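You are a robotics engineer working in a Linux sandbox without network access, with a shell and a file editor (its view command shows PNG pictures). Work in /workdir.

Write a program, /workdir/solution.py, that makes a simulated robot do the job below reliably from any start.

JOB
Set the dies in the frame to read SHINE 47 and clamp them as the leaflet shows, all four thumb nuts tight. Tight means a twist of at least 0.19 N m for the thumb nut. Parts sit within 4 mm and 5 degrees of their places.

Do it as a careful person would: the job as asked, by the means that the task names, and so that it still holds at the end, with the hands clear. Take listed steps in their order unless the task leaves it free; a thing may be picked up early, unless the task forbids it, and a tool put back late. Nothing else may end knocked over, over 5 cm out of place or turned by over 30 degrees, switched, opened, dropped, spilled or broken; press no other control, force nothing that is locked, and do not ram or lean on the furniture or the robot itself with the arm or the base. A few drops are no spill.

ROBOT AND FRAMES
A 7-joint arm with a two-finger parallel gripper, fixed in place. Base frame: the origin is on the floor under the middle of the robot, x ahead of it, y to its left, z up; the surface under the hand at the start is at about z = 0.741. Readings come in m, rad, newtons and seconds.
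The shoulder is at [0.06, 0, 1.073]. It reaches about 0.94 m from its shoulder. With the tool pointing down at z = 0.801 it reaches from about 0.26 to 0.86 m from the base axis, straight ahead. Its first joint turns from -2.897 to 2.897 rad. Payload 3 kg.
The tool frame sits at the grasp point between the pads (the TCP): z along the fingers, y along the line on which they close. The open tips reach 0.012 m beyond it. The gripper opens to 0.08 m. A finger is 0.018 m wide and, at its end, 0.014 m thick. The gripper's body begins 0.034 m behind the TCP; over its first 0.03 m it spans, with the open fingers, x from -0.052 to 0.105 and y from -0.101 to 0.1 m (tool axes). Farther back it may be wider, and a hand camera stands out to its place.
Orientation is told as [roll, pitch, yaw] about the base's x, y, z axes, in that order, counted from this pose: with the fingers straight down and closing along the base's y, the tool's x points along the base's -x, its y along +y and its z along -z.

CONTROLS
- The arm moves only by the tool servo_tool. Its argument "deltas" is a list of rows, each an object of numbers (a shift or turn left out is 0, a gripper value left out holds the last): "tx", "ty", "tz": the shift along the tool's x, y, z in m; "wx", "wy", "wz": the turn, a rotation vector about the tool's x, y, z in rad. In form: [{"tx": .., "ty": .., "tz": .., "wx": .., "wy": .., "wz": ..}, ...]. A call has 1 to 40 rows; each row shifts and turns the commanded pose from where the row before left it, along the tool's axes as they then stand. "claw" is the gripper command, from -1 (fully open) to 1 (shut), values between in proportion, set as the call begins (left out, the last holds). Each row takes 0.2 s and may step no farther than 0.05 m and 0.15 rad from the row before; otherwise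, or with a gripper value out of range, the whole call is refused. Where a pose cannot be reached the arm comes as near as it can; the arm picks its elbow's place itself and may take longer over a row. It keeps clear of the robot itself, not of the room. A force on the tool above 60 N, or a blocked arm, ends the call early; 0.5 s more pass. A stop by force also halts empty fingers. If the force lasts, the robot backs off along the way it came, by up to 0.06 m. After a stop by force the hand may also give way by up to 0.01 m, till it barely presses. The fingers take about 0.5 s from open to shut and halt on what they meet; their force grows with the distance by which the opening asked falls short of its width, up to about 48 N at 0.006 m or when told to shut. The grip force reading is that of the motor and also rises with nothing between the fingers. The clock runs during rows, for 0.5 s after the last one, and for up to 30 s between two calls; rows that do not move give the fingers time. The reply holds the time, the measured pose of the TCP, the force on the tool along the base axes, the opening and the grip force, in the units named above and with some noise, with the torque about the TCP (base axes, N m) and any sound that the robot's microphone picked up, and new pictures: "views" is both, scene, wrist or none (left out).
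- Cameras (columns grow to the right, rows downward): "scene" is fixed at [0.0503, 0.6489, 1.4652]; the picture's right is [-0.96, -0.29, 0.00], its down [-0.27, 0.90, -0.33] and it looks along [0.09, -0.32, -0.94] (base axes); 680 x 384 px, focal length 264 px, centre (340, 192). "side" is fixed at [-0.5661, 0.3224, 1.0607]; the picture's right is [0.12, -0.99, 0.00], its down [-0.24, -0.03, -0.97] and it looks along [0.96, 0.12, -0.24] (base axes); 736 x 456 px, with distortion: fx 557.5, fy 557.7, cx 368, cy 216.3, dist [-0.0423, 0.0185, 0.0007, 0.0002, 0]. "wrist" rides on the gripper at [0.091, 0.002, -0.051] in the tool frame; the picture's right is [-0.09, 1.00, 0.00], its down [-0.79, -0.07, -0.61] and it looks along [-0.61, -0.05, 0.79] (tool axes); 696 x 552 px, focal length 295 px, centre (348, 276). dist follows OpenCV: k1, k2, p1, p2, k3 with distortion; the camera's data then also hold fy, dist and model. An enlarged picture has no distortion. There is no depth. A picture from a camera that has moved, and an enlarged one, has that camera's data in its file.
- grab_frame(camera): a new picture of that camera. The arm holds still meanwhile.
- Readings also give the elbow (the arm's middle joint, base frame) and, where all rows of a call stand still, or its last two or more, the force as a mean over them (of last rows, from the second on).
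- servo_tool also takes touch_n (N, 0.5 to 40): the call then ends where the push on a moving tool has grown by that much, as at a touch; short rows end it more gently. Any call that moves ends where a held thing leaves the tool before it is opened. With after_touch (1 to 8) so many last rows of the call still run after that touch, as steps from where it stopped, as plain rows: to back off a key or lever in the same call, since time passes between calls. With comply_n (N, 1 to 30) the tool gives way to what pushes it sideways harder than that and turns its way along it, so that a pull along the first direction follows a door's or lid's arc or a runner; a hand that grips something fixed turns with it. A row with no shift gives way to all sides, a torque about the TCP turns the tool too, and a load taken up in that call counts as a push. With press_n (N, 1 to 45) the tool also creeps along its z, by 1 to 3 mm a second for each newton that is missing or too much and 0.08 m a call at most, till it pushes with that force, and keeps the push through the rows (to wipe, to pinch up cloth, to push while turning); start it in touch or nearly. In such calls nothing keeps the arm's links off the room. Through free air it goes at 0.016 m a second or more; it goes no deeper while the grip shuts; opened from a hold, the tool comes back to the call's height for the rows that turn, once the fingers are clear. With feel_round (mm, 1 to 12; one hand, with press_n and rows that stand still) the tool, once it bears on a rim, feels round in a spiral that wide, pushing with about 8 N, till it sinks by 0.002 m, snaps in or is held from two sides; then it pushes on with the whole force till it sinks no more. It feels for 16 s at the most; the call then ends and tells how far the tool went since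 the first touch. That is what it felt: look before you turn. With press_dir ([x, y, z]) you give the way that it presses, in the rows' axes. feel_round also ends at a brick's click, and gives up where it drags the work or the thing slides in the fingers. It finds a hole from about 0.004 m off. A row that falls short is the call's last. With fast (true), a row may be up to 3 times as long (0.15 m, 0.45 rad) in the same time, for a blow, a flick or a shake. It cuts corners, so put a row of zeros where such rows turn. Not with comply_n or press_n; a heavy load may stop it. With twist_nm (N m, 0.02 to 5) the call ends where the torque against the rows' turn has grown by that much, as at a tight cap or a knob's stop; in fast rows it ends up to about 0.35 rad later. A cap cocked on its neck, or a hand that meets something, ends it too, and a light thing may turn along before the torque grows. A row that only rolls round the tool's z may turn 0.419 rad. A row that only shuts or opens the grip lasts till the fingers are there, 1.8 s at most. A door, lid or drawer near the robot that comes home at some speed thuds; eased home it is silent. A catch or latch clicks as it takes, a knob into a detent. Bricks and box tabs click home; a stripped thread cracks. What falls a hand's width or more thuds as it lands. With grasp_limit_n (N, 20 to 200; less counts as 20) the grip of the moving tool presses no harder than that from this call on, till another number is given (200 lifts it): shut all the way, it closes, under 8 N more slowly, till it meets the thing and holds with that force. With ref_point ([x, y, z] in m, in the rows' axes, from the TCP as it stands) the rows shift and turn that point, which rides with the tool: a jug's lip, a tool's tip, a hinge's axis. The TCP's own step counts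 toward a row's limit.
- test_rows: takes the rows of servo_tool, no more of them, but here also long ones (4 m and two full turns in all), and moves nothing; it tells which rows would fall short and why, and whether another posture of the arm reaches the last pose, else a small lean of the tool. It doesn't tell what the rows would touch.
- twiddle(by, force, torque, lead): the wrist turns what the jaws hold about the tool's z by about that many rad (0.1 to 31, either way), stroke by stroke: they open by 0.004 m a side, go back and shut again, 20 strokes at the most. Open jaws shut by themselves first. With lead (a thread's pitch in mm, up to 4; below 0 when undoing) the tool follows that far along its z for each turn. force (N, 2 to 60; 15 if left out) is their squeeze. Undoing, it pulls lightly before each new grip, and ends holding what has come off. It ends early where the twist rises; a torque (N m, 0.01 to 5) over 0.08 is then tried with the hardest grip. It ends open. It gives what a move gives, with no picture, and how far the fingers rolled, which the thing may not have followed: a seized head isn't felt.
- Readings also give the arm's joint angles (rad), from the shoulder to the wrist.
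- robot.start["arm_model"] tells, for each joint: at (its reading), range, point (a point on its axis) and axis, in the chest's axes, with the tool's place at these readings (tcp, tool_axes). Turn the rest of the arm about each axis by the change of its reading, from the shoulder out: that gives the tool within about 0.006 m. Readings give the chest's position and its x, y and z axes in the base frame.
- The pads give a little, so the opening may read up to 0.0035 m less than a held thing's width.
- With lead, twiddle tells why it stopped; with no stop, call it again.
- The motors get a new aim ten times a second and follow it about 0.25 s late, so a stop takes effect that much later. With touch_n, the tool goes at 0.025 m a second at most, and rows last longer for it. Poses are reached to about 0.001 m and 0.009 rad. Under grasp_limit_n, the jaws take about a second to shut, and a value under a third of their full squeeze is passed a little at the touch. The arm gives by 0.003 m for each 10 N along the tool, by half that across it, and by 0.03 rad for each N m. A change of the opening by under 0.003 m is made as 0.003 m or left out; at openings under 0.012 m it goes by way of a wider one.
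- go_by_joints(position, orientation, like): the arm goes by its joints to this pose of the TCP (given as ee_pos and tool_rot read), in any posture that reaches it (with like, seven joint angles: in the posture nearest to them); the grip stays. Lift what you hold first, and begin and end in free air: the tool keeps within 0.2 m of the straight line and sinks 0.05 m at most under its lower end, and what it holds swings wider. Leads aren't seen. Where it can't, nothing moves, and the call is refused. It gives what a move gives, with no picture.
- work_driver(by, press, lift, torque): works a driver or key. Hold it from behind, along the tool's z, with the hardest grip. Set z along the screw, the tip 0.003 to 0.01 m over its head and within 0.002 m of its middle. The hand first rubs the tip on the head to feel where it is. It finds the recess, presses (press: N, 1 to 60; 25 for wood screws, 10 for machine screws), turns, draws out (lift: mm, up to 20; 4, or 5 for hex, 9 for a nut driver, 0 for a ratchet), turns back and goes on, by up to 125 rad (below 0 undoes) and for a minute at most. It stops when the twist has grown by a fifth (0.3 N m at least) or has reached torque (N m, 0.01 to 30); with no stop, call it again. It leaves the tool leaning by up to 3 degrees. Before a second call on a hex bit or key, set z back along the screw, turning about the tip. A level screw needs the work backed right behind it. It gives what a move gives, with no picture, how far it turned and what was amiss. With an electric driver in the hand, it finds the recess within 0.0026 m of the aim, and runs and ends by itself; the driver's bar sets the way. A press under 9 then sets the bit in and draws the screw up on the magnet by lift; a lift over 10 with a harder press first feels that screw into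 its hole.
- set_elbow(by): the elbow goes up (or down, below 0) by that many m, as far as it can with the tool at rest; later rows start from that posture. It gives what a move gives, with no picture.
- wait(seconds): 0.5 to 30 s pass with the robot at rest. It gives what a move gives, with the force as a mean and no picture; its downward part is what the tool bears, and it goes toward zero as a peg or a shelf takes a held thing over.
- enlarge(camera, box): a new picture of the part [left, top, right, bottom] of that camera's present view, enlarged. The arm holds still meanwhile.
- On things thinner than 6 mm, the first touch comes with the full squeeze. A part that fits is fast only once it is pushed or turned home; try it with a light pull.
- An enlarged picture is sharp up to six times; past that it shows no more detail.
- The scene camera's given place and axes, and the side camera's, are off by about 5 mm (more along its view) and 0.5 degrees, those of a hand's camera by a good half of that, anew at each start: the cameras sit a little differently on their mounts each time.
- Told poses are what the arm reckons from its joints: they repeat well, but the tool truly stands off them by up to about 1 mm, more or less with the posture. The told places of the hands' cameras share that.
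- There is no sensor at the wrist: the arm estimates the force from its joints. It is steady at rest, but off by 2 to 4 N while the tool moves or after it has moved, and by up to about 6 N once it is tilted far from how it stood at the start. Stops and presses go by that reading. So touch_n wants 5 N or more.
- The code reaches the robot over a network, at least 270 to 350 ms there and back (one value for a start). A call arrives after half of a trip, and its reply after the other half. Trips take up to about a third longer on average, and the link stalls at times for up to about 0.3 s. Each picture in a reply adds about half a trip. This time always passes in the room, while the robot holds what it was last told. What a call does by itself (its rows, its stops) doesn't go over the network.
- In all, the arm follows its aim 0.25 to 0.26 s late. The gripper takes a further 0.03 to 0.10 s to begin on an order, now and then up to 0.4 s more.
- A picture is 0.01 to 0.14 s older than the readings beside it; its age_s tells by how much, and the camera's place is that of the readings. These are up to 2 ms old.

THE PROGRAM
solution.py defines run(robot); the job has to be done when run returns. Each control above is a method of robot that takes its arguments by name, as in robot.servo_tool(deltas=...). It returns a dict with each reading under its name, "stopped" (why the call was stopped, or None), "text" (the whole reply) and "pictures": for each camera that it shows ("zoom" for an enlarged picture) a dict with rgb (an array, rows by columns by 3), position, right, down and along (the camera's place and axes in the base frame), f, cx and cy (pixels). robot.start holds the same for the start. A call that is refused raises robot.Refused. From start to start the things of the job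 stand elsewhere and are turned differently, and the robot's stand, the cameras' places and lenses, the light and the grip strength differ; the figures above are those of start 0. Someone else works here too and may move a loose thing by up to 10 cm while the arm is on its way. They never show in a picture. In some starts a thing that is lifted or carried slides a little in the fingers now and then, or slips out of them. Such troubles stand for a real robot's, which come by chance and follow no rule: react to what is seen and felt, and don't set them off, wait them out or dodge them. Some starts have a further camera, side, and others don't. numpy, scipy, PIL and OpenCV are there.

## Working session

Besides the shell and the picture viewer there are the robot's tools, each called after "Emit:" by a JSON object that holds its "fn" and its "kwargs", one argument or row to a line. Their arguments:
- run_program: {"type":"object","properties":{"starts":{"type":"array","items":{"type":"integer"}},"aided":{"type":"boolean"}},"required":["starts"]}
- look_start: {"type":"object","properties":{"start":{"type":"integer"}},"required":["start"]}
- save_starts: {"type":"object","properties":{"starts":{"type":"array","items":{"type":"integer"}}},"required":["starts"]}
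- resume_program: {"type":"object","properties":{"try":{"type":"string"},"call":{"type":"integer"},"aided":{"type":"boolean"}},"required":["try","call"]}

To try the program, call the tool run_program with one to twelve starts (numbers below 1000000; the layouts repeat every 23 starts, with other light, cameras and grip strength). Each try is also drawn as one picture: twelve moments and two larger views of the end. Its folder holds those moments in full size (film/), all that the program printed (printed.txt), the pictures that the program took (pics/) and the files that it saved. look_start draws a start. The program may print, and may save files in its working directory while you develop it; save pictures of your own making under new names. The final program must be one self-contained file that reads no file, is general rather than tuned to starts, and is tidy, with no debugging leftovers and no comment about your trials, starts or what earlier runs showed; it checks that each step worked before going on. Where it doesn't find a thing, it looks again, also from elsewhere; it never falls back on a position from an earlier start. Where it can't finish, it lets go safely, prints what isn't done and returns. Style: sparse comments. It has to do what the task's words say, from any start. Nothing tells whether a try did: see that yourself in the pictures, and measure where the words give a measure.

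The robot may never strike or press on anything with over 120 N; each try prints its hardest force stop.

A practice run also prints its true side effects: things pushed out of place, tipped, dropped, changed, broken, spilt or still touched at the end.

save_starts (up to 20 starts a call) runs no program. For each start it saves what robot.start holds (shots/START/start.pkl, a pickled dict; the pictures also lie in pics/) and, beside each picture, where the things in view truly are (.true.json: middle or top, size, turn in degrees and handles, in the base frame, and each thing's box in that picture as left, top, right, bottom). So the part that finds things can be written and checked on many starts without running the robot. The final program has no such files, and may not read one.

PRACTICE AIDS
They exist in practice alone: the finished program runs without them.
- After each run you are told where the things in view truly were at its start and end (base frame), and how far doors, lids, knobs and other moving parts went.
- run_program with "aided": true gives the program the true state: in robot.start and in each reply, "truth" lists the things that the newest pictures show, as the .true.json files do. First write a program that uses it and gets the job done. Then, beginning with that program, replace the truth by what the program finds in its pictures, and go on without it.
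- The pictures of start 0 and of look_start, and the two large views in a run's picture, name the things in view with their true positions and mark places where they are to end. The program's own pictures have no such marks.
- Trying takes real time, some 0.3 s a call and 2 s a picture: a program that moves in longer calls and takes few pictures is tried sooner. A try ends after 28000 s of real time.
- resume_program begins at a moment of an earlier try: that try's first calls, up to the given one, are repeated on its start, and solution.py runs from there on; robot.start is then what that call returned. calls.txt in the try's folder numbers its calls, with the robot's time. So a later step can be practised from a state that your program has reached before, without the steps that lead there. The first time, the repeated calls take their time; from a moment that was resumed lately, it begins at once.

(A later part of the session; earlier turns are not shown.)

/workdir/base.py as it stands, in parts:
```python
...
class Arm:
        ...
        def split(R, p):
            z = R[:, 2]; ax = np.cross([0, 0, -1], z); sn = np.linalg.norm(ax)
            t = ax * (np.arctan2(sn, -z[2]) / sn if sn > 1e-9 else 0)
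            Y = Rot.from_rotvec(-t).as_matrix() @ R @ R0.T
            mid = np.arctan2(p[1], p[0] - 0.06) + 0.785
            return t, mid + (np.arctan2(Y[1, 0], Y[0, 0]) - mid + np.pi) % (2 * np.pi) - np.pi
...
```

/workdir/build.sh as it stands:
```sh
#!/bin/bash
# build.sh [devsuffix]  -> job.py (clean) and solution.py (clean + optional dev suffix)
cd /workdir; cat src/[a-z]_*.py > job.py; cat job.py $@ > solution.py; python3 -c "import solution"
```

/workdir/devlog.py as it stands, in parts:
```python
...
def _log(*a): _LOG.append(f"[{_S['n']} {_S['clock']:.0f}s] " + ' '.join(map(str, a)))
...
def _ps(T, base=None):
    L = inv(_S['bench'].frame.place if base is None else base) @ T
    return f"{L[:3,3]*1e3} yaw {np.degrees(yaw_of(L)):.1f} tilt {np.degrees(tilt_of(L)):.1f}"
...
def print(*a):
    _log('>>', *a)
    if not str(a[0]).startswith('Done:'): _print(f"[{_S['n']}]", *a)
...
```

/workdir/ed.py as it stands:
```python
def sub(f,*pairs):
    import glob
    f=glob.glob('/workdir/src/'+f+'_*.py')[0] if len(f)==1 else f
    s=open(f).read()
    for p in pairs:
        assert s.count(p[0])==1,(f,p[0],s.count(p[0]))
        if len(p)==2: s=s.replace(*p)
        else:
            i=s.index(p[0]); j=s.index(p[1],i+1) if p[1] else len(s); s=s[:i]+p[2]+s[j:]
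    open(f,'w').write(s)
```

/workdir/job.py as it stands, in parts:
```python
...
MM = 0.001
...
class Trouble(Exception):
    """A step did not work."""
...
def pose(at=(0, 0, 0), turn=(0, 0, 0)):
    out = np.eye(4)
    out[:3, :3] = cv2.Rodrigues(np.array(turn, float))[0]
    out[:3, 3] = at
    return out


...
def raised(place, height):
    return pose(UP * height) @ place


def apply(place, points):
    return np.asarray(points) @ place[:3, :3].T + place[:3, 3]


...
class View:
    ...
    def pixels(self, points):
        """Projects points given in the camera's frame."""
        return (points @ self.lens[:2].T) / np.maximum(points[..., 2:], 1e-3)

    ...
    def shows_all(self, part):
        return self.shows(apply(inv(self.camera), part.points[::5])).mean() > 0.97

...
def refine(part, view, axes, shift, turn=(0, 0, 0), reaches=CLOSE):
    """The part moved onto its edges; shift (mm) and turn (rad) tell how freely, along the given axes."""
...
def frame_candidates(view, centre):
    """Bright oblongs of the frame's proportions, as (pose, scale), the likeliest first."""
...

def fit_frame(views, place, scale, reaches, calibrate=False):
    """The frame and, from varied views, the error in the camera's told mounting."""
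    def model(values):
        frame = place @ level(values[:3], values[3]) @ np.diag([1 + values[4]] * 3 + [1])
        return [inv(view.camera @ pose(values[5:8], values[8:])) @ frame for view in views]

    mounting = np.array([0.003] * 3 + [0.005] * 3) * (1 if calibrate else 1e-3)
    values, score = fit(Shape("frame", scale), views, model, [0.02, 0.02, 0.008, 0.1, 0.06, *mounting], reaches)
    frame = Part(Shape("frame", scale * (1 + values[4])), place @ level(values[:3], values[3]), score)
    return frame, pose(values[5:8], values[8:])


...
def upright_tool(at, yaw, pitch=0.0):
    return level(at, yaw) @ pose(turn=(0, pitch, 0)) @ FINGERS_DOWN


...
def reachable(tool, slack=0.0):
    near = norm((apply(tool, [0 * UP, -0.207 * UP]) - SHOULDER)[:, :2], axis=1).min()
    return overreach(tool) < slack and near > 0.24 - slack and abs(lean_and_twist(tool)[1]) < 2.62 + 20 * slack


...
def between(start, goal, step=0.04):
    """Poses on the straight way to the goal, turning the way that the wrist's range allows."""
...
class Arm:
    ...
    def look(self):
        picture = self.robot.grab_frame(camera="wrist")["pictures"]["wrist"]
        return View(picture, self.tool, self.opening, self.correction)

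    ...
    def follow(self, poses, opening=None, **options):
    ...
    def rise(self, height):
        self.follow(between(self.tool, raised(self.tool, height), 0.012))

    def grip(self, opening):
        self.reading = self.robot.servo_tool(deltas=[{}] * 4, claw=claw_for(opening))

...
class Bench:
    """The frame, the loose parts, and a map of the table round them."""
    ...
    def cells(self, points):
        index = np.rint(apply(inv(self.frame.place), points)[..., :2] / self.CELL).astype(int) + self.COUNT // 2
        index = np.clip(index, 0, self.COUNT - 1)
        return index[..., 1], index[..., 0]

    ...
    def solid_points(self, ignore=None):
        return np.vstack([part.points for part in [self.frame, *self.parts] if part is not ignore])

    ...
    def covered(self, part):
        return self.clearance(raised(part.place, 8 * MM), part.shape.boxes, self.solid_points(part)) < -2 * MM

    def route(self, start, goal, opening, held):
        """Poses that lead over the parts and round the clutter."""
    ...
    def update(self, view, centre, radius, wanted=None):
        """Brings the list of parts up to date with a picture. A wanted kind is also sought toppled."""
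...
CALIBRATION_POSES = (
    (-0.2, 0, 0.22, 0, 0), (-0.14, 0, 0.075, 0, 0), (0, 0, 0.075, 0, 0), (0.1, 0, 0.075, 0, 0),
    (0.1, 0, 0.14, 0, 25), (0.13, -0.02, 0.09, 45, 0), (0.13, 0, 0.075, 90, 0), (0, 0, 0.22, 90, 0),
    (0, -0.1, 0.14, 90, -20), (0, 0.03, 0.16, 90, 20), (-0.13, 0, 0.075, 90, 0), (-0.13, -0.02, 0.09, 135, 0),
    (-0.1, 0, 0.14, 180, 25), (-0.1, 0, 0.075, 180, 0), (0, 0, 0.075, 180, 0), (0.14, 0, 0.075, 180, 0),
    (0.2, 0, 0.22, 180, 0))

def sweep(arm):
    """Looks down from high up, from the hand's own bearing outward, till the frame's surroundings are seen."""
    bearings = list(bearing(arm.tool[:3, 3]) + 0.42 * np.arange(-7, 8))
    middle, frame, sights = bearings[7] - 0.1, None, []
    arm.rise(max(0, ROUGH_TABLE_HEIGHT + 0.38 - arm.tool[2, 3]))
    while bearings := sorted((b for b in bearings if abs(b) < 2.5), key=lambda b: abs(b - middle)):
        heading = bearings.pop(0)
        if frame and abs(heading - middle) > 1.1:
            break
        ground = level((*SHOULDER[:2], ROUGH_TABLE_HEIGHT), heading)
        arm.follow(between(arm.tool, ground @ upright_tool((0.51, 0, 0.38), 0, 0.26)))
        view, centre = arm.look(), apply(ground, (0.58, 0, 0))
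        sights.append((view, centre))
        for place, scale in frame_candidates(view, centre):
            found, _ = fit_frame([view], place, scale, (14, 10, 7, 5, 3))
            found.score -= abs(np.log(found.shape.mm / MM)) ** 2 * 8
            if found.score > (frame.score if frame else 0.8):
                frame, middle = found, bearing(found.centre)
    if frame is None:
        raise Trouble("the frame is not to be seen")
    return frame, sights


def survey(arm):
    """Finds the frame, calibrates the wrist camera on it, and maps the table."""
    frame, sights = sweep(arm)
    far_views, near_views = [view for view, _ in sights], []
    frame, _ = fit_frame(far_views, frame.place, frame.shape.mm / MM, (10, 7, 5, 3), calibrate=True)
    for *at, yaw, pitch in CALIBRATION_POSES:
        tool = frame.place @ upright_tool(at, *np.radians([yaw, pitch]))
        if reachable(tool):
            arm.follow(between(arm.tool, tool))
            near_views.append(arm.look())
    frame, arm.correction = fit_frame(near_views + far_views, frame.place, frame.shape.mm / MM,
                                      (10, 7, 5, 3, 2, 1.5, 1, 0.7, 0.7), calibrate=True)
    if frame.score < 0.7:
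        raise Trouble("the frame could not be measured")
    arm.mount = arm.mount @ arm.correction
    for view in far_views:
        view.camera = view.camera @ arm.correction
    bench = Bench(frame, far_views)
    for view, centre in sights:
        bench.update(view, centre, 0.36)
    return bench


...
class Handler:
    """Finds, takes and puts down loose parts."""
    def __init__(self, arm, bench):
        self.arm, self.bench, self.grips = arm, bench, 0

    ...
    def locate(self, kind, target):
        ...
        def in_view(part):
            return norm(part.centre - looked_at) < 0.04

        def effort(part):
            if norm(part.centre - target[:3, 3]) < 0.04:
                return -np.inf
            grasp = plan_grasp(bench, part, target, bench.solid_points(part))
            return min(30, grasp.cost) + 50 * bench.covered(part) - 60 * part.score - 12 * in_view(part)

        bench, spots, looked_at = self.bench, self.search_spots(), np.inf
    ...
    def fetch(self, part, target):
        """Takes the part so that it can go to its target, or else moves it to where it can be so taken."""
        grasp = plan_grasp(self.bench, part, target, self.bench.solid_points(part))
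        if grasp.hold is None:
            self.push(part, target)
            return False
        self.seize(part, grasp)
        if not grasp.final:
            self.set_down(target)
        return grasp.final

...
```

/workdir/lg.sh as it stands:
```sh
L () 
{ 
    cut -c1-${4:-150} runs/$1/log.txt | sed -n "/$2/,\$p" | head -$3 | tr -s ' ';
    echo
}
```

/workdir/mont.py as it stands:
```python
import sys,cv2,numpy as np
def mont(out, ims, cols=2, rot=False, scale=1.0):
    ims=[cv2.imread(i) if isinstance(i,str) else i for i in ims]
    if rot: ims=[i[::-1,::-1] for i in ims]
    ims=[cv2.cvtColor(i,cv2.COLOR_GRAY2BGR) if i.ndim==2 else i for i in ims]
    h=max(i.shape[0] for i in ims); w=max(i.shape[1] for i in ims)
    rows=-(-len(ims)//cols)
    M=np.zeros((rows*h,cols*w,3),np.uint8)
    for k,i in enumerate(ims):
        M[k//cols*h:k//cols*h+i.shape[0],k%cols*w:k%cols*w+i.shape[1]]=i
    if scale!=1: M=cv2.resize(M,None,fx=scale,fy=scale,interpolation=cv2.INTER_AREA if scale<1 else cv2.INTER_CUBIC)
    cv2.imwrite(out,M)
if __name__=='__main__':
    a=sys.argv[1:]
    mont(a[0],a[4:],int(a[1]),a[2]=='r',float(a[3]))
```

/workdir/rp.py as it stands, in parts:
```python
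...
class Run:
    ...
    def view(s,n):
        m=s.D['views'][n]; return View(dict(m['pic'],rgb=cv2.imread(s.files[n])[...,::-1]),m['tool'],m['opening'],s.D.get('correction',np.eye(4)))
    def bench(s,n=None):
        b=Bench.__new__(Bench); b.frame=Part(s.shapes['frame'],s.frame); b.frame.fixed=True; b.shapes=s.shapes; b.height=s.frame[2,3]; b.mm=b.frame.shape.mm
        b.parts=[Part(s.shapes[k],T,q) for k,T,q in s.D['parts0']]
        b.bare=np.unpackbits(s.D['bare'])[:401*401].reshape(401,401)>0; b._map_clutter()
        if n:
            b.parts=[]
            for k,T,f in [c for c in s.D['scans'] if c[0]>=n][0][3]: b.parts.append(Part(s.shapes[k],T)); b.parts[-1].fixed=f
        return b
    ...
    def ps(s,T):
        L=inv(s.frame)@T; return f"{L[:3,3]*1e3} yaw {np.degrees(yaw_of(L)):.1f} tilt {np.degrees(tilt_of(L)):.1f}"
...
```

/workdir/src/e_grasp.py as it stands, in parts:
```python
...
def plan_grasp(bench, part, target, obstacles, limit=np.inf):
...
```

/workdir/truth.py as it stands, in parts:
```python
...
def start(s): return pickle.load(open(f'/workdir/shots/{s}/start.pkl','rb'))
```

View /workdir/v/a.png

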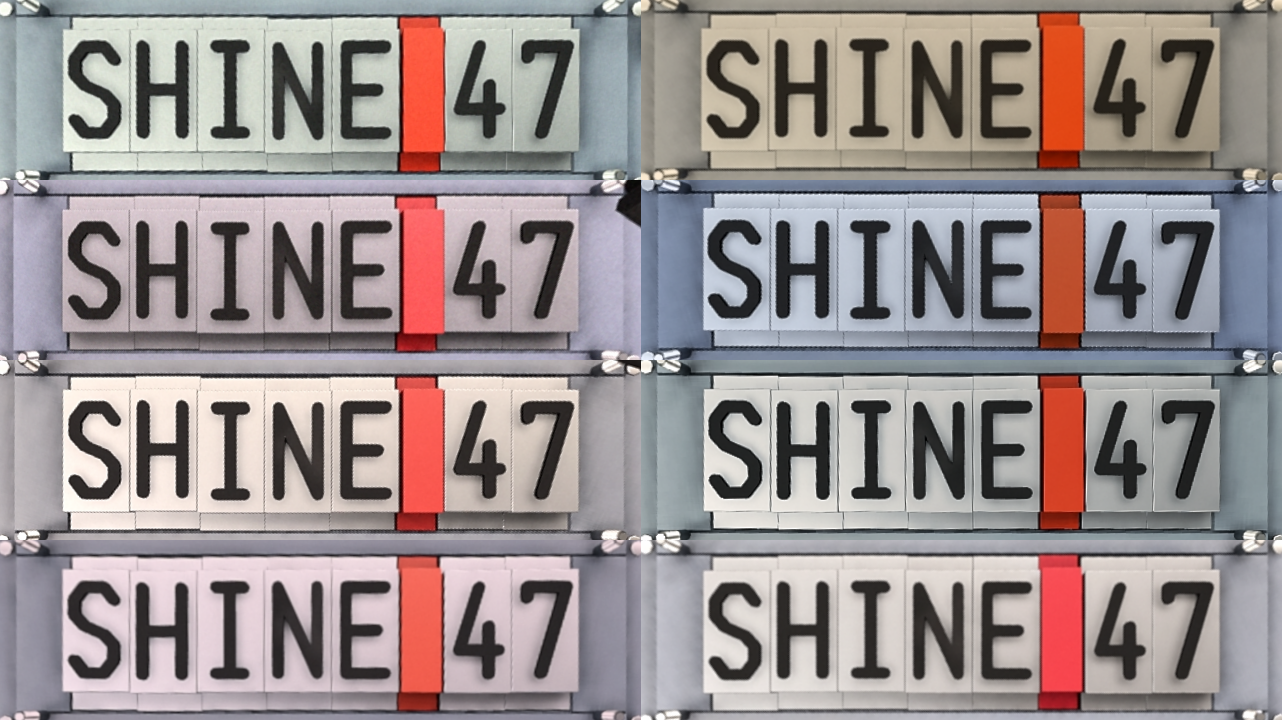

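View /workdir/v/b.png

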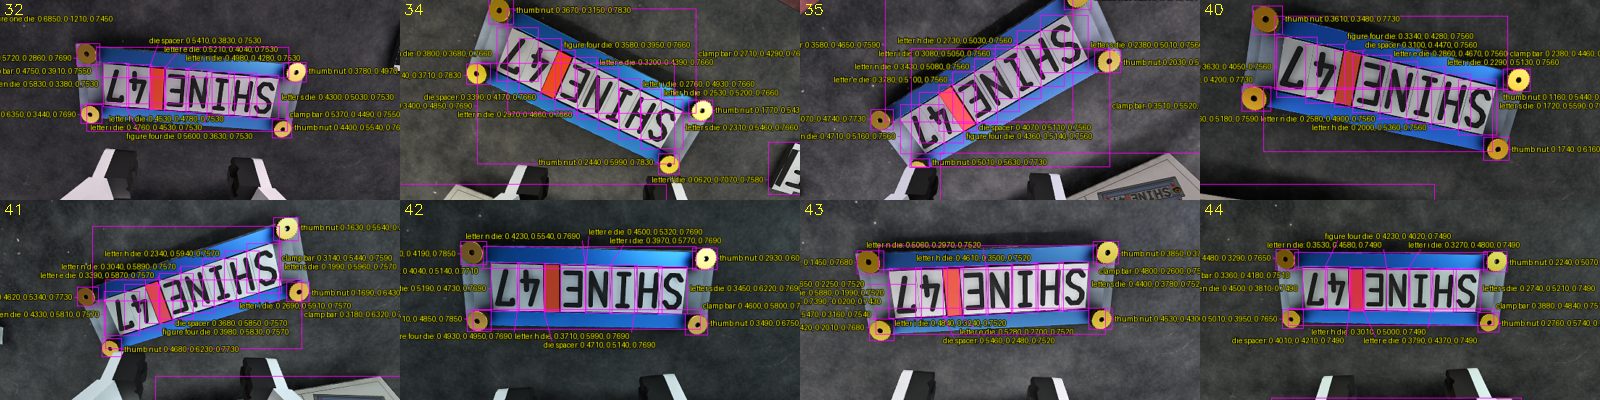

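```bash
cd /workdir && . ./lg.sh; L 029_start35 'Done: closing' 32 190; grep -h -E "ease|stopped|thud|crack|click" runs/029*/log.txt | grep -v "^\[[0-9]* [0-9]*s\]  ease True" | cut -c1-170 | head -20
```

```text
[191 370s] >> Done: closing up 47
[192 378s] joints servo_tool [ 0.4 0.9 0.3 1.1 -0.2 1.6 0.1] [0.6438, 0.3544, 0.9258]
[194 378s] measure spacer [ 254.4 -185.8 0.1] yaw 82.5 tilt 0.0 d [ 0.4 -0.1 -0.3] q 0.95
[194 378s] grasp spacer cost 0.0 final True r 0.656 [ 0. 0. 23.3] yaw -0.0 tilt 0.0
[196 384s] measure spacer [ 254.7 -185.6 0.3] yaw 82.5 tilt 0.0 d [ 0.2 -0.3 0.3] q 0.86
[198 389s] servo_tool {'touch_n': 8} -> stopped in row 5: the force on the tool changed by as much a [0.6231, 0.3402, 0.7711] [0.3, 0.7, 0.2] w 0.077 
[198 389s] ease False [ -0.4 -1.5 -10.4] [0.3, 0.7, 0.2]
[198 389s] >> spacer: the fingers met something on their way down; trying again
[202 396s] scan + spacer[ 321.9 -185.5 0.1]t0q0.96 - spacer[ 254.7 -185.6 0.3]t0q0.80
[205 401s] measure spacer [ 321.5 -185.6 -0. ] yaw 83.2 tilt 0.0 d [-0.2 0.3 -0.1] q 0.79
[205 401s] measure spacer [ 321.5 -185.6 -0. ] yaw 83.2 tilt 0.0 d [-0.2 0.3 -0.1] q 0.80
[205 401s] grasp spacer cost 0.0 final True r 0.716 [ 0. 0. 23.3] yaw -0.0 tilt 0.0
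[207 407s] measure spacer [ 321.5 -185.2 0.6] yaw 83.2 tilt 0.0 d [0.4 0.1 0.6] q 0.86
[210 413s] seized spacer w 62.9/63.8
[211 418s] joints servo_tool [ 0.3 0.8 0.8 1.9 -0.8 0.8 -1.7] [0.4067, 0.5108, 0.7999]
[212 418s] hold spacer moved 0.1 | 0.77>0.91 [-0.1 -0. 0.1][ 0. -1.4 -0. ]
[218 427s] measure spacer [52.8 -0.3 8.3] yaw -180.0 tilt 0.0 d [-0.2 -0.2 -0.5] q 1.00 | 1.00>1.00 [ 0. -0. -0.][0. 0. 0.]
[218 427s] >> Done: setting the spacer
[219 432s] joints servo_tool [ 0.7 0.7 0.5 1.5 -0.3 1.5 0.2] [0.3669, 0.5323, 0.934]
[220 432s] measure S [-117. 0.2 7.7] yaw -179.9 tilt 0.0 d [-0.2 -0. -0.4] q 0.99 | 0.99>1.00 [-0. -0.1 -0.5][-0.5 1.2 -0.1]
[220 432s] measure H [-81.8 0.5 7.9] yaw -180.0 tilt 0.0 d [-0.2 -0.1 -0.6] q 0.96 | 0.96>0.93 [ 0.4 -0.1 -0.6][-0.4 -1.7 -0.1]
[220 432s] measure I [-46.8 -0.3 7.9] yaw 179.8 tilt 0.0 d [-0.1 0. -0.5] q 0.99 | 0.99>0.98 [ 0.2 -0.1 -0.6][-1.1 -1.6 0.1]
[220 432s] measure N [-11.6 0. 8.4] yaw 179.9 tilt 0.0 d [-0.3 -0.1 0.3] q 0.99 | 0.99>0.97 [ 0.4 -0.1 -0.6][-0.5 -3.6 0.1]
[220 432s] measure E [24. 0.4 8. ] yaw 0.1 tilt 0.0 d [ 0.6 0. -0.6] q 0.99 | 0.99>1.00 [ 0.3 0.1 -0.3][ 0.6 -1.9 -0. ]
[220 432s] measure 7 [117.5 0.4 8. ] yaw 0.1 tilt 0.0 d [ 0.7 0.1 -0.1] q 0.96 | 0.96>0.97 [-0. 0. -0.2][0.4 1.4 0. ]
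[220 432s] measure 4 [82.1 0.5 8.2] yaw 0.5 tilt 0.0 d [ 0.4 -0. -0.3] q 0.94 | 0.94>0.98 [-0.2 0. -0.1][ 0.2 1.9 -0.1]
[220 432s] measure spacer [53.1 -0.3 8.4] yaw 180.0 tilt 0.0 d [-0.3 0. 0.1] q 0.92 | 0.92>0.95 [-0.8 0.2 1.2][-0.2 6.7 0.1]
[220 432s] >> Done: checking the row
[223 437s] measure bar [ 25.1 -195.1 0.3] yaw 1.2 tilt 0.0 d [ 0.3 -0. 0.5] q 1.00
[223 437s] grasp bar cost 0.3 final True r 0.459 [ 0. 0. 15.6] yaw -0.0 tilt 0.0
[225 442s] measure bar [ 24.9 -195.3 0.2] yaw 1.2 tilt 0.0 d [-0.3 -0.2 -0.2] q 0.95
[230 452s] seized bar w 20.4/20.6

[142 276s] servo_tool {} -> stopped in row 9: the held thing left the tool; the commande [0.5286, 0.2181, 0.8188] [1.9, -0.1, -0.7] w 0.0  
[281 687s] servo_tool {'touch_n': 8} -> stopped in row 4: the force on the tool changed by as much a [0.4341, 0.3707, 0.8005] [-0.3, 1.0, 1.0] w 0.0252  
[305 873s] servo_tool {'touch_n': 8} -> stopped in row 4: the force on the tool changed by as much a [0.3664, 0.3141, 0.8008] [0.1, 0.1, -0.4] w 0.0256  
[60 122s] servo_tool {'touch_n': 8} -> stopped in row 7: the force on the tool changed by as much a [0.2444, 0.5013, 0.7757] [0.2, 0.0, -1.3] w 0.0633  
[60 122s]  ease False [ 0.2 -0.2 -6.7] [0.2, 0.0, -1.3]
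[198 389s] servo_tool {'touch_n': 8} -> stopped in row 5: the force on the tool changed by as much a [0.6231, 0.3402, 0.7711] [0.3, 0.7, 0.2] w 0.077  
[198 389s]  ease False [ -0.4  -1.5 -10.4] [0.3, 0.7, 0.2]
[276 694s] servo_tool {'touch_n': 8} -> stopped in row 4: the force on the tool changed by as much a [0.4185, 0.421, 0.7896] [-0.4, 0.0, -0.7] w 0.0273  
[300 892s] servo_tool {'touch_n': 8} -> stopped in row 4: the force on the tool changed by as much a [0.3604, 0.3474, 0.7903] [1.0, 3.1, -2.0] w 0.027  
[301 710s] servo_tool {'touch_n': 8} -> stopped in row 4: the force on the tool changed by as much a [0.4684, 0.6228, 0.7904] [0.7, 0.0, 1.3] w 0.0252  
[334 952s] servo_tool {'touch_n': 8} -> stopped in row 4: the force on the tool changed by as much a [0.5152, 0.4194, 0.8018] [-0.7, -1.3, 3.1] w 0.0252  
[370 1191s] servo_tool {'touch_n': 8} -> stopped in row 4: the force on the tool changed by as much a [0.292, 0.6096, 0.8015] [-1.2, -0.4, 2.6] w 0.0251  
[59 114s] servo_tool {'touch_n': 8} -> stopped in row 7: the force on the tool changed by as much a [0.4434, 0.3739, 0.7696] [0.7, 1.1, -0.4] w 0.0629  
[59 114s]  ease False [-0.1 -0.  -5.5] [0.7, 1.1, -0.4]
[80 153s] servo_tool {'touch_n': 8} -> stopped in row 8: the force on the tool changed by as much a [0.4659, 0.3459, 0.7648] [1.0, -0.5, -4.2] w 0.0629  
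[202 388s] servo_tool {'touch_n': 8} -> stopped in row 6: the force on the tool changed by as much a [0.5484, 0.247, 0.7722] [-1.0, 1.3, 1.9] w 0.0623  
[202 388s]  ease False [ 0.7 -0.5 -7. ] [-1.0, 1.3, 1.9]
[269 520s] servo_tool {'touch_n': 8} -> stopped in row 4: the force on the tool changed by as much a [0.4535, 0.4305, 0.7856] [1.2, 0.8, 0.4] w 0.0248  
[296 741s] servo_tool {'touch_n': 8} -> stopped in row 4: the force on the tool changed by as much a [0.6422, 0.2014, 0.7863] [0.6, 1.8, -1.1] w 0.0254  
[324 962s] servo_tool {'touch_n': 8} -> stopped in row 4: the force on the tool changed by as much a [0.5746, 0.1455, 0.7857] [0.0, 1.3, -1.4] w 0.0254  
```

```bash
cd /workdir && for d in runs/0{17,18,24,25,29}*; do n=$(grep -c 'slipped out' $d/log.txt); echo -n "$(basename $d):$n "; done; echo; grep -h -A3 "slipped out" runs/0{17,18,24,25,29}*/log.txt | grep -E "slipped|scan" | cut -c1-150 | tr -s ' '; grep -h " hold " runs/0{24,25,29}*/log.txt | awk '$6>1.5' | cut -c1-140 | tr -s ' '
```

```text
017_start0:0 017_start1:1 017_start3:0 017_start9:2 018_start10:0 018_start19:1 018_start2:0 018_start22:2 024_start0:0 024_start1:3 024_start4:0 024_start5:0 024_start6:0 024_start7:0 024_start8:0 024_start9:0 025_start11:2 025_start12:0 025_start13:0 025_start14:0 025_start15:0 025_start5:0 025_start7:0 025_start8:0 029_start32:0 029_start34:1 029_start35:0 029_start40:0 029_start41:0 029_start42:0 029_start43:0 029_start44:1 
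[164 301s] >> 4: the 4 slipped out; trying again
[168 308s] scan + 4[ 91.3 -131.4 -0.2] nut[-50.7 72.7 -0. ] nut[-95.9 96.6 0.1] - nut[-51. 72.6 -0. ] nut[-96.1 96.8 -0. ] 4[ 84.2 -100. 36.9]
[170 311s] scan + nut[-50.6 72.5 0.1] - nut[-50.7 72.7 -0. ]
[309 682s] >> bar: the bar slipped out; trying again
[313 691s] scan + nut[ 76.7 140.7 0.1] bar[ 18.5 -98.3 0.1] - nut[ 76.5 140.3 0.2] bar[ 6.1 -60.8 50.4]
[341 755s] >> nut: the nut slipped out; trying again
[345 764s] scan + nut[-184.1 148. 0. ] nut[ 76.8 140.9 0. ] - nut[ 76.7 140.7 0.1] nut[-156.7 124.8 45.9]
[109 197s] >> I: the I slipped out; trying again
[113 206s] scan + I[221.1 47.9 -0.4]t0q0.93 - I[170.1 37.1 46.1]t0q1.00
[124 222s] >> E: the E slipped out; trying again
[128 230s] scan + E[-317.7 106.3 -0.2]t0q0.93 - E[-289.7 56.6 14.7]t0q1.00
[223 419s] >> spacer: the spacer slipped out; trying again
[227 426s] scan + spacer[241.7 59.7 0.1]t0q0.92 - spacer[218.7 50. 46.6]t0q1.00
[102 187s] >> I: the I slipped out; trying again
[106 193s] scan + I[-328.8 197.2 -0.3]t0q0.95 - I[-293.2 170.7 43.4]t0q1.00
[147 270s] >> E: the E slipped out; trying again
[151 278s] scan + E[336.9 7.2 -0.3]t0q0.94 - E[303. -2.7 12.5]t2q1.00
[188 348s] >> 4: the 4 slipped out; trying again
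[192 354s] scan + 4[ 78.3 -111.6 0.1]t0q0.85 - 4[ 81.2 -77.9 38.4]t0q1.00
[262 620s] >> nut: the nut slipped out; trying again
[266 627s] scan + nut[ 21.1 209.6 0. ]t0q0.82 - nut[ 98.9 153.4 48. ]t0q1.00
[268 634s] scan + nut[ 14.6 207.7 0.8]t22q0.80 - nut[ 21.1 209.6 0. ]t0q0.82
[343 1100s] >> nut: the nut slipped out; trying again
[347 1110s] scan + nut[-30. 188.9 -0.1]t0q0.97 - nut[ 29. 165.6 32.9]t126q1.00
[142 276s] >> 4: the 4 slipped out; trying again
[146 282s] scan + 4[358.3 16.1 -0.1]t0q0.96 - 4[325.4 19.5 47.3]t0q1.00
[84 152s] >> I: the I slipped out; trying again
[88 159s] scan + I[-208.5 -56.1 -0.1]t0q0.88 - I[-116.7 -32.8 45.8]t0q1.00
[214 400s] hold bar moved 1.6 | 0.88>0.93 [0. 0.2 0.7][ 0. 0.3 -0. ]
[268 503s] hold bar moved 4.0 | 0.91>0.96 [-0. -0.1 0.8][-0. -0.3 -0. ]
[296 558s] hold bar moved 1.9 | 0.97>0.97 [ 0. -0. 0.][-0. 0. -0.]
[206 374s] hold spacer moved 3.2 | 0.91>0.99 [-0.4 -0. -0.3][ 0. 1.7 -0. ]
[68 126s] hold H moved 2.9 | 0.85>0.84 [ 0.1 -0. -0. ][ 0. -0.3 0. ]
[101 186s] hold N moved 4.6 | 0.78>0.79 [-0. 0. 0.][0. 0.7 0. ]
[224 408s] hold bar moved 4.1 | 0.64>0.84 [ 0. 0. -0.5][-0. 1.3 0. ] TAKEN
[109 212s] hold N moved 2.7 | 0.69>0.76 [-0.7 -0. -0.6][ 0. 0.5 -0. ]
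[116 219s] hold N moved 3.8 | 0.63>0.70 [ 0.4 0. -0.3][-0. -0.2 -0. ]
[238 452s] hold bar moved 2.0 | 1.00>1.00 [ 0. -0. 0.1][ 0. -0.1 -0. ]
```

```bash
cd /workdir && cat > t16.py <<'EOF'
from rp import *
import sys
from multiprocessing import Pool
def one(d):
    cv2.setNumThreads(1)
    r=Run(d.split('/')[1]); good=[];bad=[0]
    for n,c,rad,_ in r.D['scans']:
        if rad<.3: continue
        v=r.view(n); v.camera=v.camera@inv(r.D['correction']); g=[0]
        for place,scale in frame_candidates(v,c):
            f,_=fit_frame([v],place,scale,(14,10,7,5,3)); f.score-=abs(np.log(f.shape.mm/MM))**2*8
            (g if norm((f.place-r.frame)[:2,3])<.025 else bad).append(f.score)
        good.append(max(g))
    q=[l for l in open(d+'/log.txt') if ' frame ' in l][0]
    return f"{d[5:]} {np.round(sorted(good)[::-1][:3],2).tolist()} bad {max(bad):.2f} q{q.split(' q ')[1][:4]} {q.split('parts ')[1].strip()}"
with Pool(4) as p: print('\n'.join(p.map(one,sorted(sum((glob.glob('runs/'+a) for a in sys.argv[1:]),[])))))
EOF
nproc; OMP_NUM_THREADS=1 timeout 560 python3 t16.py '024*' '025*' '028*' '029*'
```

```text
2
024_start0 [1.0, 0.99, 0.99] bad 0.74 q0.96 147EFHINSbbnnnnss
024_start1 [0.98, 0.98, 0.98] bad 0.68 q0.98 147EFHINSbbnnnns
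024_start4 [0.98, 0.98, 0.98] bad 0.58 q0.99 147EFHINSbnnnns
024_start5 [1.0, 1.0, 0.97] bad 0.00 q0.97 1147EFHINSbbnnnnss
024_start6 [0.99, 0.99, 0.99] bad 0.81 q0.98 1147FHINSbbnnnns
024_start7 [1.0, 1.0, 0.99] bad 0.12 q0.96 147EFHINSbnnnnss
024_start8 [0.94, 0.92, 0.91] bad 0.38 q0.95 147EHINSbbnnnnn
024_start9 [0.97, 0.96, 0.42] bad 0.62 q0.96 147EFHINSbbnnnns
025_start11 [0.98, 0.98, 0.97] bad 0.00 q0.98 147EFHINSbbnnnns
025_start12 [1.0, 1.0, 1.0] bad 0.18 q0.98 147EFHINSbnnnnns
025_start13 [0.95, 0.95, 0.95] bad 0.70 q0.99 147EFHINSbbnnnns
025_start14 [1.0, 1.0, 0.99] bad 0.63 q0.99 147EFHINSbbnnnns
025_start15 [0.96, 0.95, 0.95] bad 0.47 q0.96 1477EFHINSbbnnnns
025_start5 [1.0, 1.0, 0.99] bad 0.00 q0.96 1147EFHINSbbnnnnsss
025_start7 [1.0, 1.0, 0.96] bad 0.05 q0.96 147EFHINSbnnnnsss
025_start8 [0.94, 0.93, 0.91] bad 0.22 q0.95 147EFHINSbbnnnnn
028_start12 [1.0, 1.0, 1.0] bad 0.15 q0.98 147EFHINSbbnnnns
028_start13 [0.95, 0.95, 0.95] bad 0.72 q1.00 147EFHINSbbnnnns
028_start16 [1.0, 0.99, 0.99] bad 0.76 q0.97 147EFHINSbbnnnns
028_start17 [0.97, 0.97, 0.97] bad 0.71 q0.98 147EFHINSbbnnnns
029_start32 [0.98, 0.98, 0.69] bad 0.77 q0.97 147EFHINSbbnnnns
029_start34 [1.0, 0.99, 0.99] bad 0.00 q0.94 147EFHINSbbnnnns
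029_start35 [1.0, 1.0, 1.0] bad 0.74 q0.99 147EFHINSbbnnnnssss
029_start40 [0.97, 0.95, 0.95] bad 0.71 q0.99 147EFHINSbbnnnns
029_start41 [1.0, 0.99, 0.99] bad 0.76 q0.98 147EFHINSbbnnnns
029_start42 [0.99, 0.99, 0.99] bad 0.27 q0.98 147EFHINSbbnnnnns
029_start43 [0.99, 0.99, 0.98] bad 0.41 q0.96 147EFHINSbbnnnnns
029_start44 [0.99, 0.99, 0.98] bad 0.67 q0.95 147EFHINSbbnnnns
```

```bash
cd /workdir && cat > t17.py <<'EOF'
from rp import *
import sys
from collections import Counter
ims=[]
for d in sorted(sum((glob.glob('runs/'+a) for a in sys.argv[1:]),[])):
    r=Run(d.split('/')[1]); b=r.bench(); c=Counter()
    for p in sorted(b.parts,key=lambda p:-p.score):
        c[p.kind]+=1
        if c[p.kind]>dict(nut=4,bar=2).get(p.kind,1):
            print(d[5:],p.kind,f'{p.score:.2f}',[round(float(q.score),2) for q in b.parts if q.kind==p.kind],r.ps(p.place),f'inland {b.inland[b.cells(p.centre)]:.3f}')
            vs=[r.view(n) for n,_,rad,_ in r.D['scans'] if rad>.3]
            v=max((v for v in vs if v.shows_all(p)),key=lambda v:refine(p,v,p.place,(.2,.2,.2),reaches=(2,)).score)
            u=v.pixels(apply(inv(v.camera),p.centre))
            ims.append(cv2.resize(cv2.getRectSubPix(np.uint8(v.rgb[...,::-1]),(80,80),tuple(map(float,u))),None,fx=2.5,fy=2.5))
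mont('v/a.png',ims,6)
EOF
timeout 560 python3 t17.py '025_start15' '025_start8' '029*'
```

```text
025_start15 7 0.74 [0.74, 0.92] [-616.4   72.3    0. ] yaw -165.0 tilt 0.0 inland 0.032
025_start8 nut 0.81 [0.84, 0.81, 0.94, 0.94, 0.93] [-233.7  147.2    0. ] yaw 39.9 tilt 0.0 inland 0.072
029_start35 spacer 0.72 [0.74, 0.72, 0.67, 0.65] [-608.7  -88.9   -0. ] yaw -1.1 tilt 0.0 inland 0.028
029_start35 spacer 0.67 [0.74, 0.72, 0.67, 0.65] [-609.   361.3   -0.1] yaw -0.2 tilt 0.0 inland 0.028
029_start35 spacer 0.65 [0.74, 0.72, 0.67, 0.65] [-608.8   36.8    0.3] yaw -0.2 tilt 0.0 inland 0.028
029_start42 nut 0.68 [0.68, 0.95, 0.84, 0.94, 0.87] [-391.7 -121.7   23.1] yaw 41.3 tilt 14.1 inland 0.108
029_start43 nut 0.74 [0.74, 0.83, 0.95, 0.94, 0.91] [270.5  98.9  -0. ] yaw 50.7 tilt 0.0 inland 0.130
```

View /workdir/v/a.png

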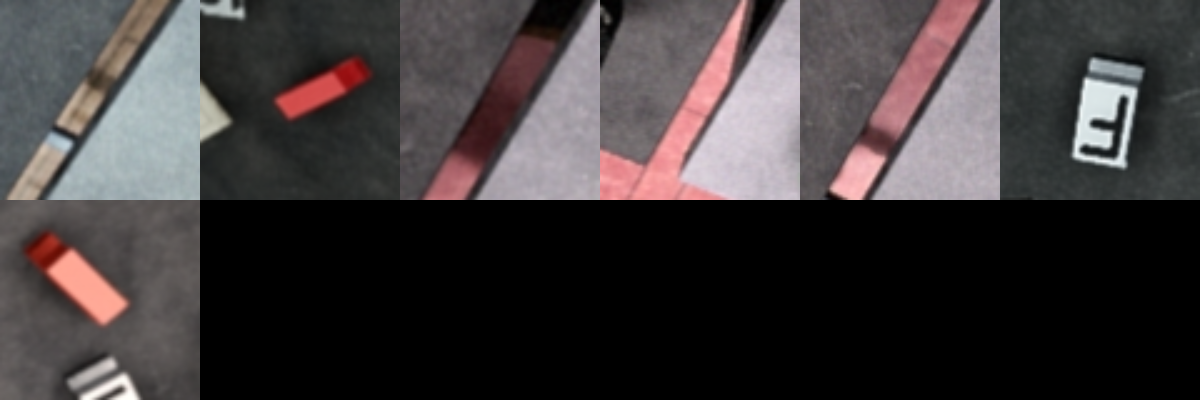

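```bash
cd /workdir && cat > e.py <<'EOF'
from ed import sub
sub('f', ('def sweep(arm):', 'def sweep(arm, radius):'),
 ("upright_tool((0.51, 0, 0.38), 0, 0.26)))\n        view, centre = arm.look(), apply(ground, (0.58, 0, 0))",
  "upright_tool((radius, 0, 0.38), 0, 0.26)))\n        view, centre = arm.look(), apply(ground, (radius + 0.07, 0, 0))"),
 ("if frame else 0.8):", "if frame else 0.85):"),
 ('''    if frame is None:
        raise Trouble("the frame is not to be seen")
''', '', ),
 ('def survey(arm):', None, '''def calibrate(arm, frame, far_views):
    """Looks at the frame from many sides. Gives the frame and the error in the camera's mounting."""
    frame, _ = fit_frame(far_views, frame.place, frame.shape.mm / MM, (10, 7, 5, 3), free_mount=True)
    views = []
    for *at, yaw, pitch in CALIBRATION_POSES:
        tool = frame.place @ upright_tool(at, *np.radians([yaw, pitch]))
        if reachable(tool):
            arm.follow(between(arm.tool, tool))
            views.append(arm.look())
    reaches = (10, 7, 5, 3, 2, 1.5, 1, 0.7, 0.7)
    return fit_frame(views + far_views, frame.place, frame.shape.mm / MM, reaches, free_mount=True)


def survey(arm):
    """Finds the frame, calibrates the wrist camera on it, and maps the table."""
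    for radius in (0.51, 0.58, 0.44):
        frame, sights = sweep(arm, radius)
        views = [view for view, _ in sights]
        if frame:
            frame, correction = calibrate(arm, frame, views)
            if frame.score > 0.75:
                break
    else:
        raise Trouble("the frame is not to be found")
    arm.correction, arm.mount = correction, arm.mount @ correction
    for view in views:
        view.camera = view.camera @ correction
    bench = Bench(frame, views)
    for view, centre in sights:
        bench.update(view, centre, 0.36)
    return bench


'''))
sub('b', ("reaches, calibrate=False):", "reaches, free_mount=False):"), ("(1 if calibrate else 1e-3)", "(1 if free_mount else 1e-3)"))
sub('g', ("self.arm, self.bench, self.grips = arm, bench, 0", "self.arm, self.bench, self.grips, self.tried = arm, bench, 0, []"),
 ('''            return min(30, grasp.cost) + 50 * bench.covered(part) - 60 * part.score - 12 * in_view(part)
''', '''            tries = sum(norm(part.centre - spot) < 5 * MM for spot in self.tried)
            return min(30, grasp.cost) + 50 * bench.covered(part) + 8 * tries - 60 * part.score - 12 * in_view(part)
'''),
 ('''        grasp = plan_grasp(self.bench, part, target, self.bench.solid_points(part))
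        if grasp.hold is None:''', '''        self.tried.append(part.centre)
        grasp = plan_grasp(self.bench, part, target, self.bench.solid_points(part))
        if grasp.hold is None:'''))
EOF
python3 e.py && tail -c 200 src/e_grasp.py | cat -A | tail -4; cat > inject.py <<'EOF'

# ======== FAULT INJECTION (dev only) ========
_lower = Handler.lower; _I = dict(rng=None, done=set())
def _lower_faulty(h, target, height):
    arm = h.arm; kind = arm.held.kind; key = (kind, *np.round(target[:2, 3] / .03)) if len(kind) == 3 else kind
    rng = _I['rng'] = _I['rng'] or np.random.default_rng(int(abs(arm.robot.start['ee_pos'][0]) * 1e4) + SEED)
    if key in _I['done']: return _lower(h, target, height)
    _I['done'].add(key)
    if rng.random() > CHANCE.get(kind, CHANCE['die']): return _lower(h, target, height)
    def travel(goal):
        del h.travel
        way = h.bench.route(arm.tool, goal, arm.opening, arm.held)
        arm.follow(way[:min(rng.integers(4, 17), int(len(way) * rng.uniform(.6, 1.1)))])
        if kind in ('nut', 'spacer') and rng.random() < .6:
            arm.follow(between(arm.tool, raised(arm.tool, .02) @ pose(turn=(0, rng.uniform(.4, .8), 0))))
        _log('INJECT drop', kind, _ps(arm.tool @ arm.held.place))
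        arm.grip(arm.opening + .008); arm.rise(.02); arm.grip(0)
        raise Trouble('injected slip')
    h.travel = travel
    return _lower(h, target, height)
Handler.lower = _lower_faulty
SEED, CHANCE = 0, dict(die=.35, spacer=.5, bar=.9, nut=.5)
EOF
./build.sh devlog.py inject.py
```

```text
        raise Trouble(f"no way to grip or free the {part.kind}")$
    return start, end$
$
$
```

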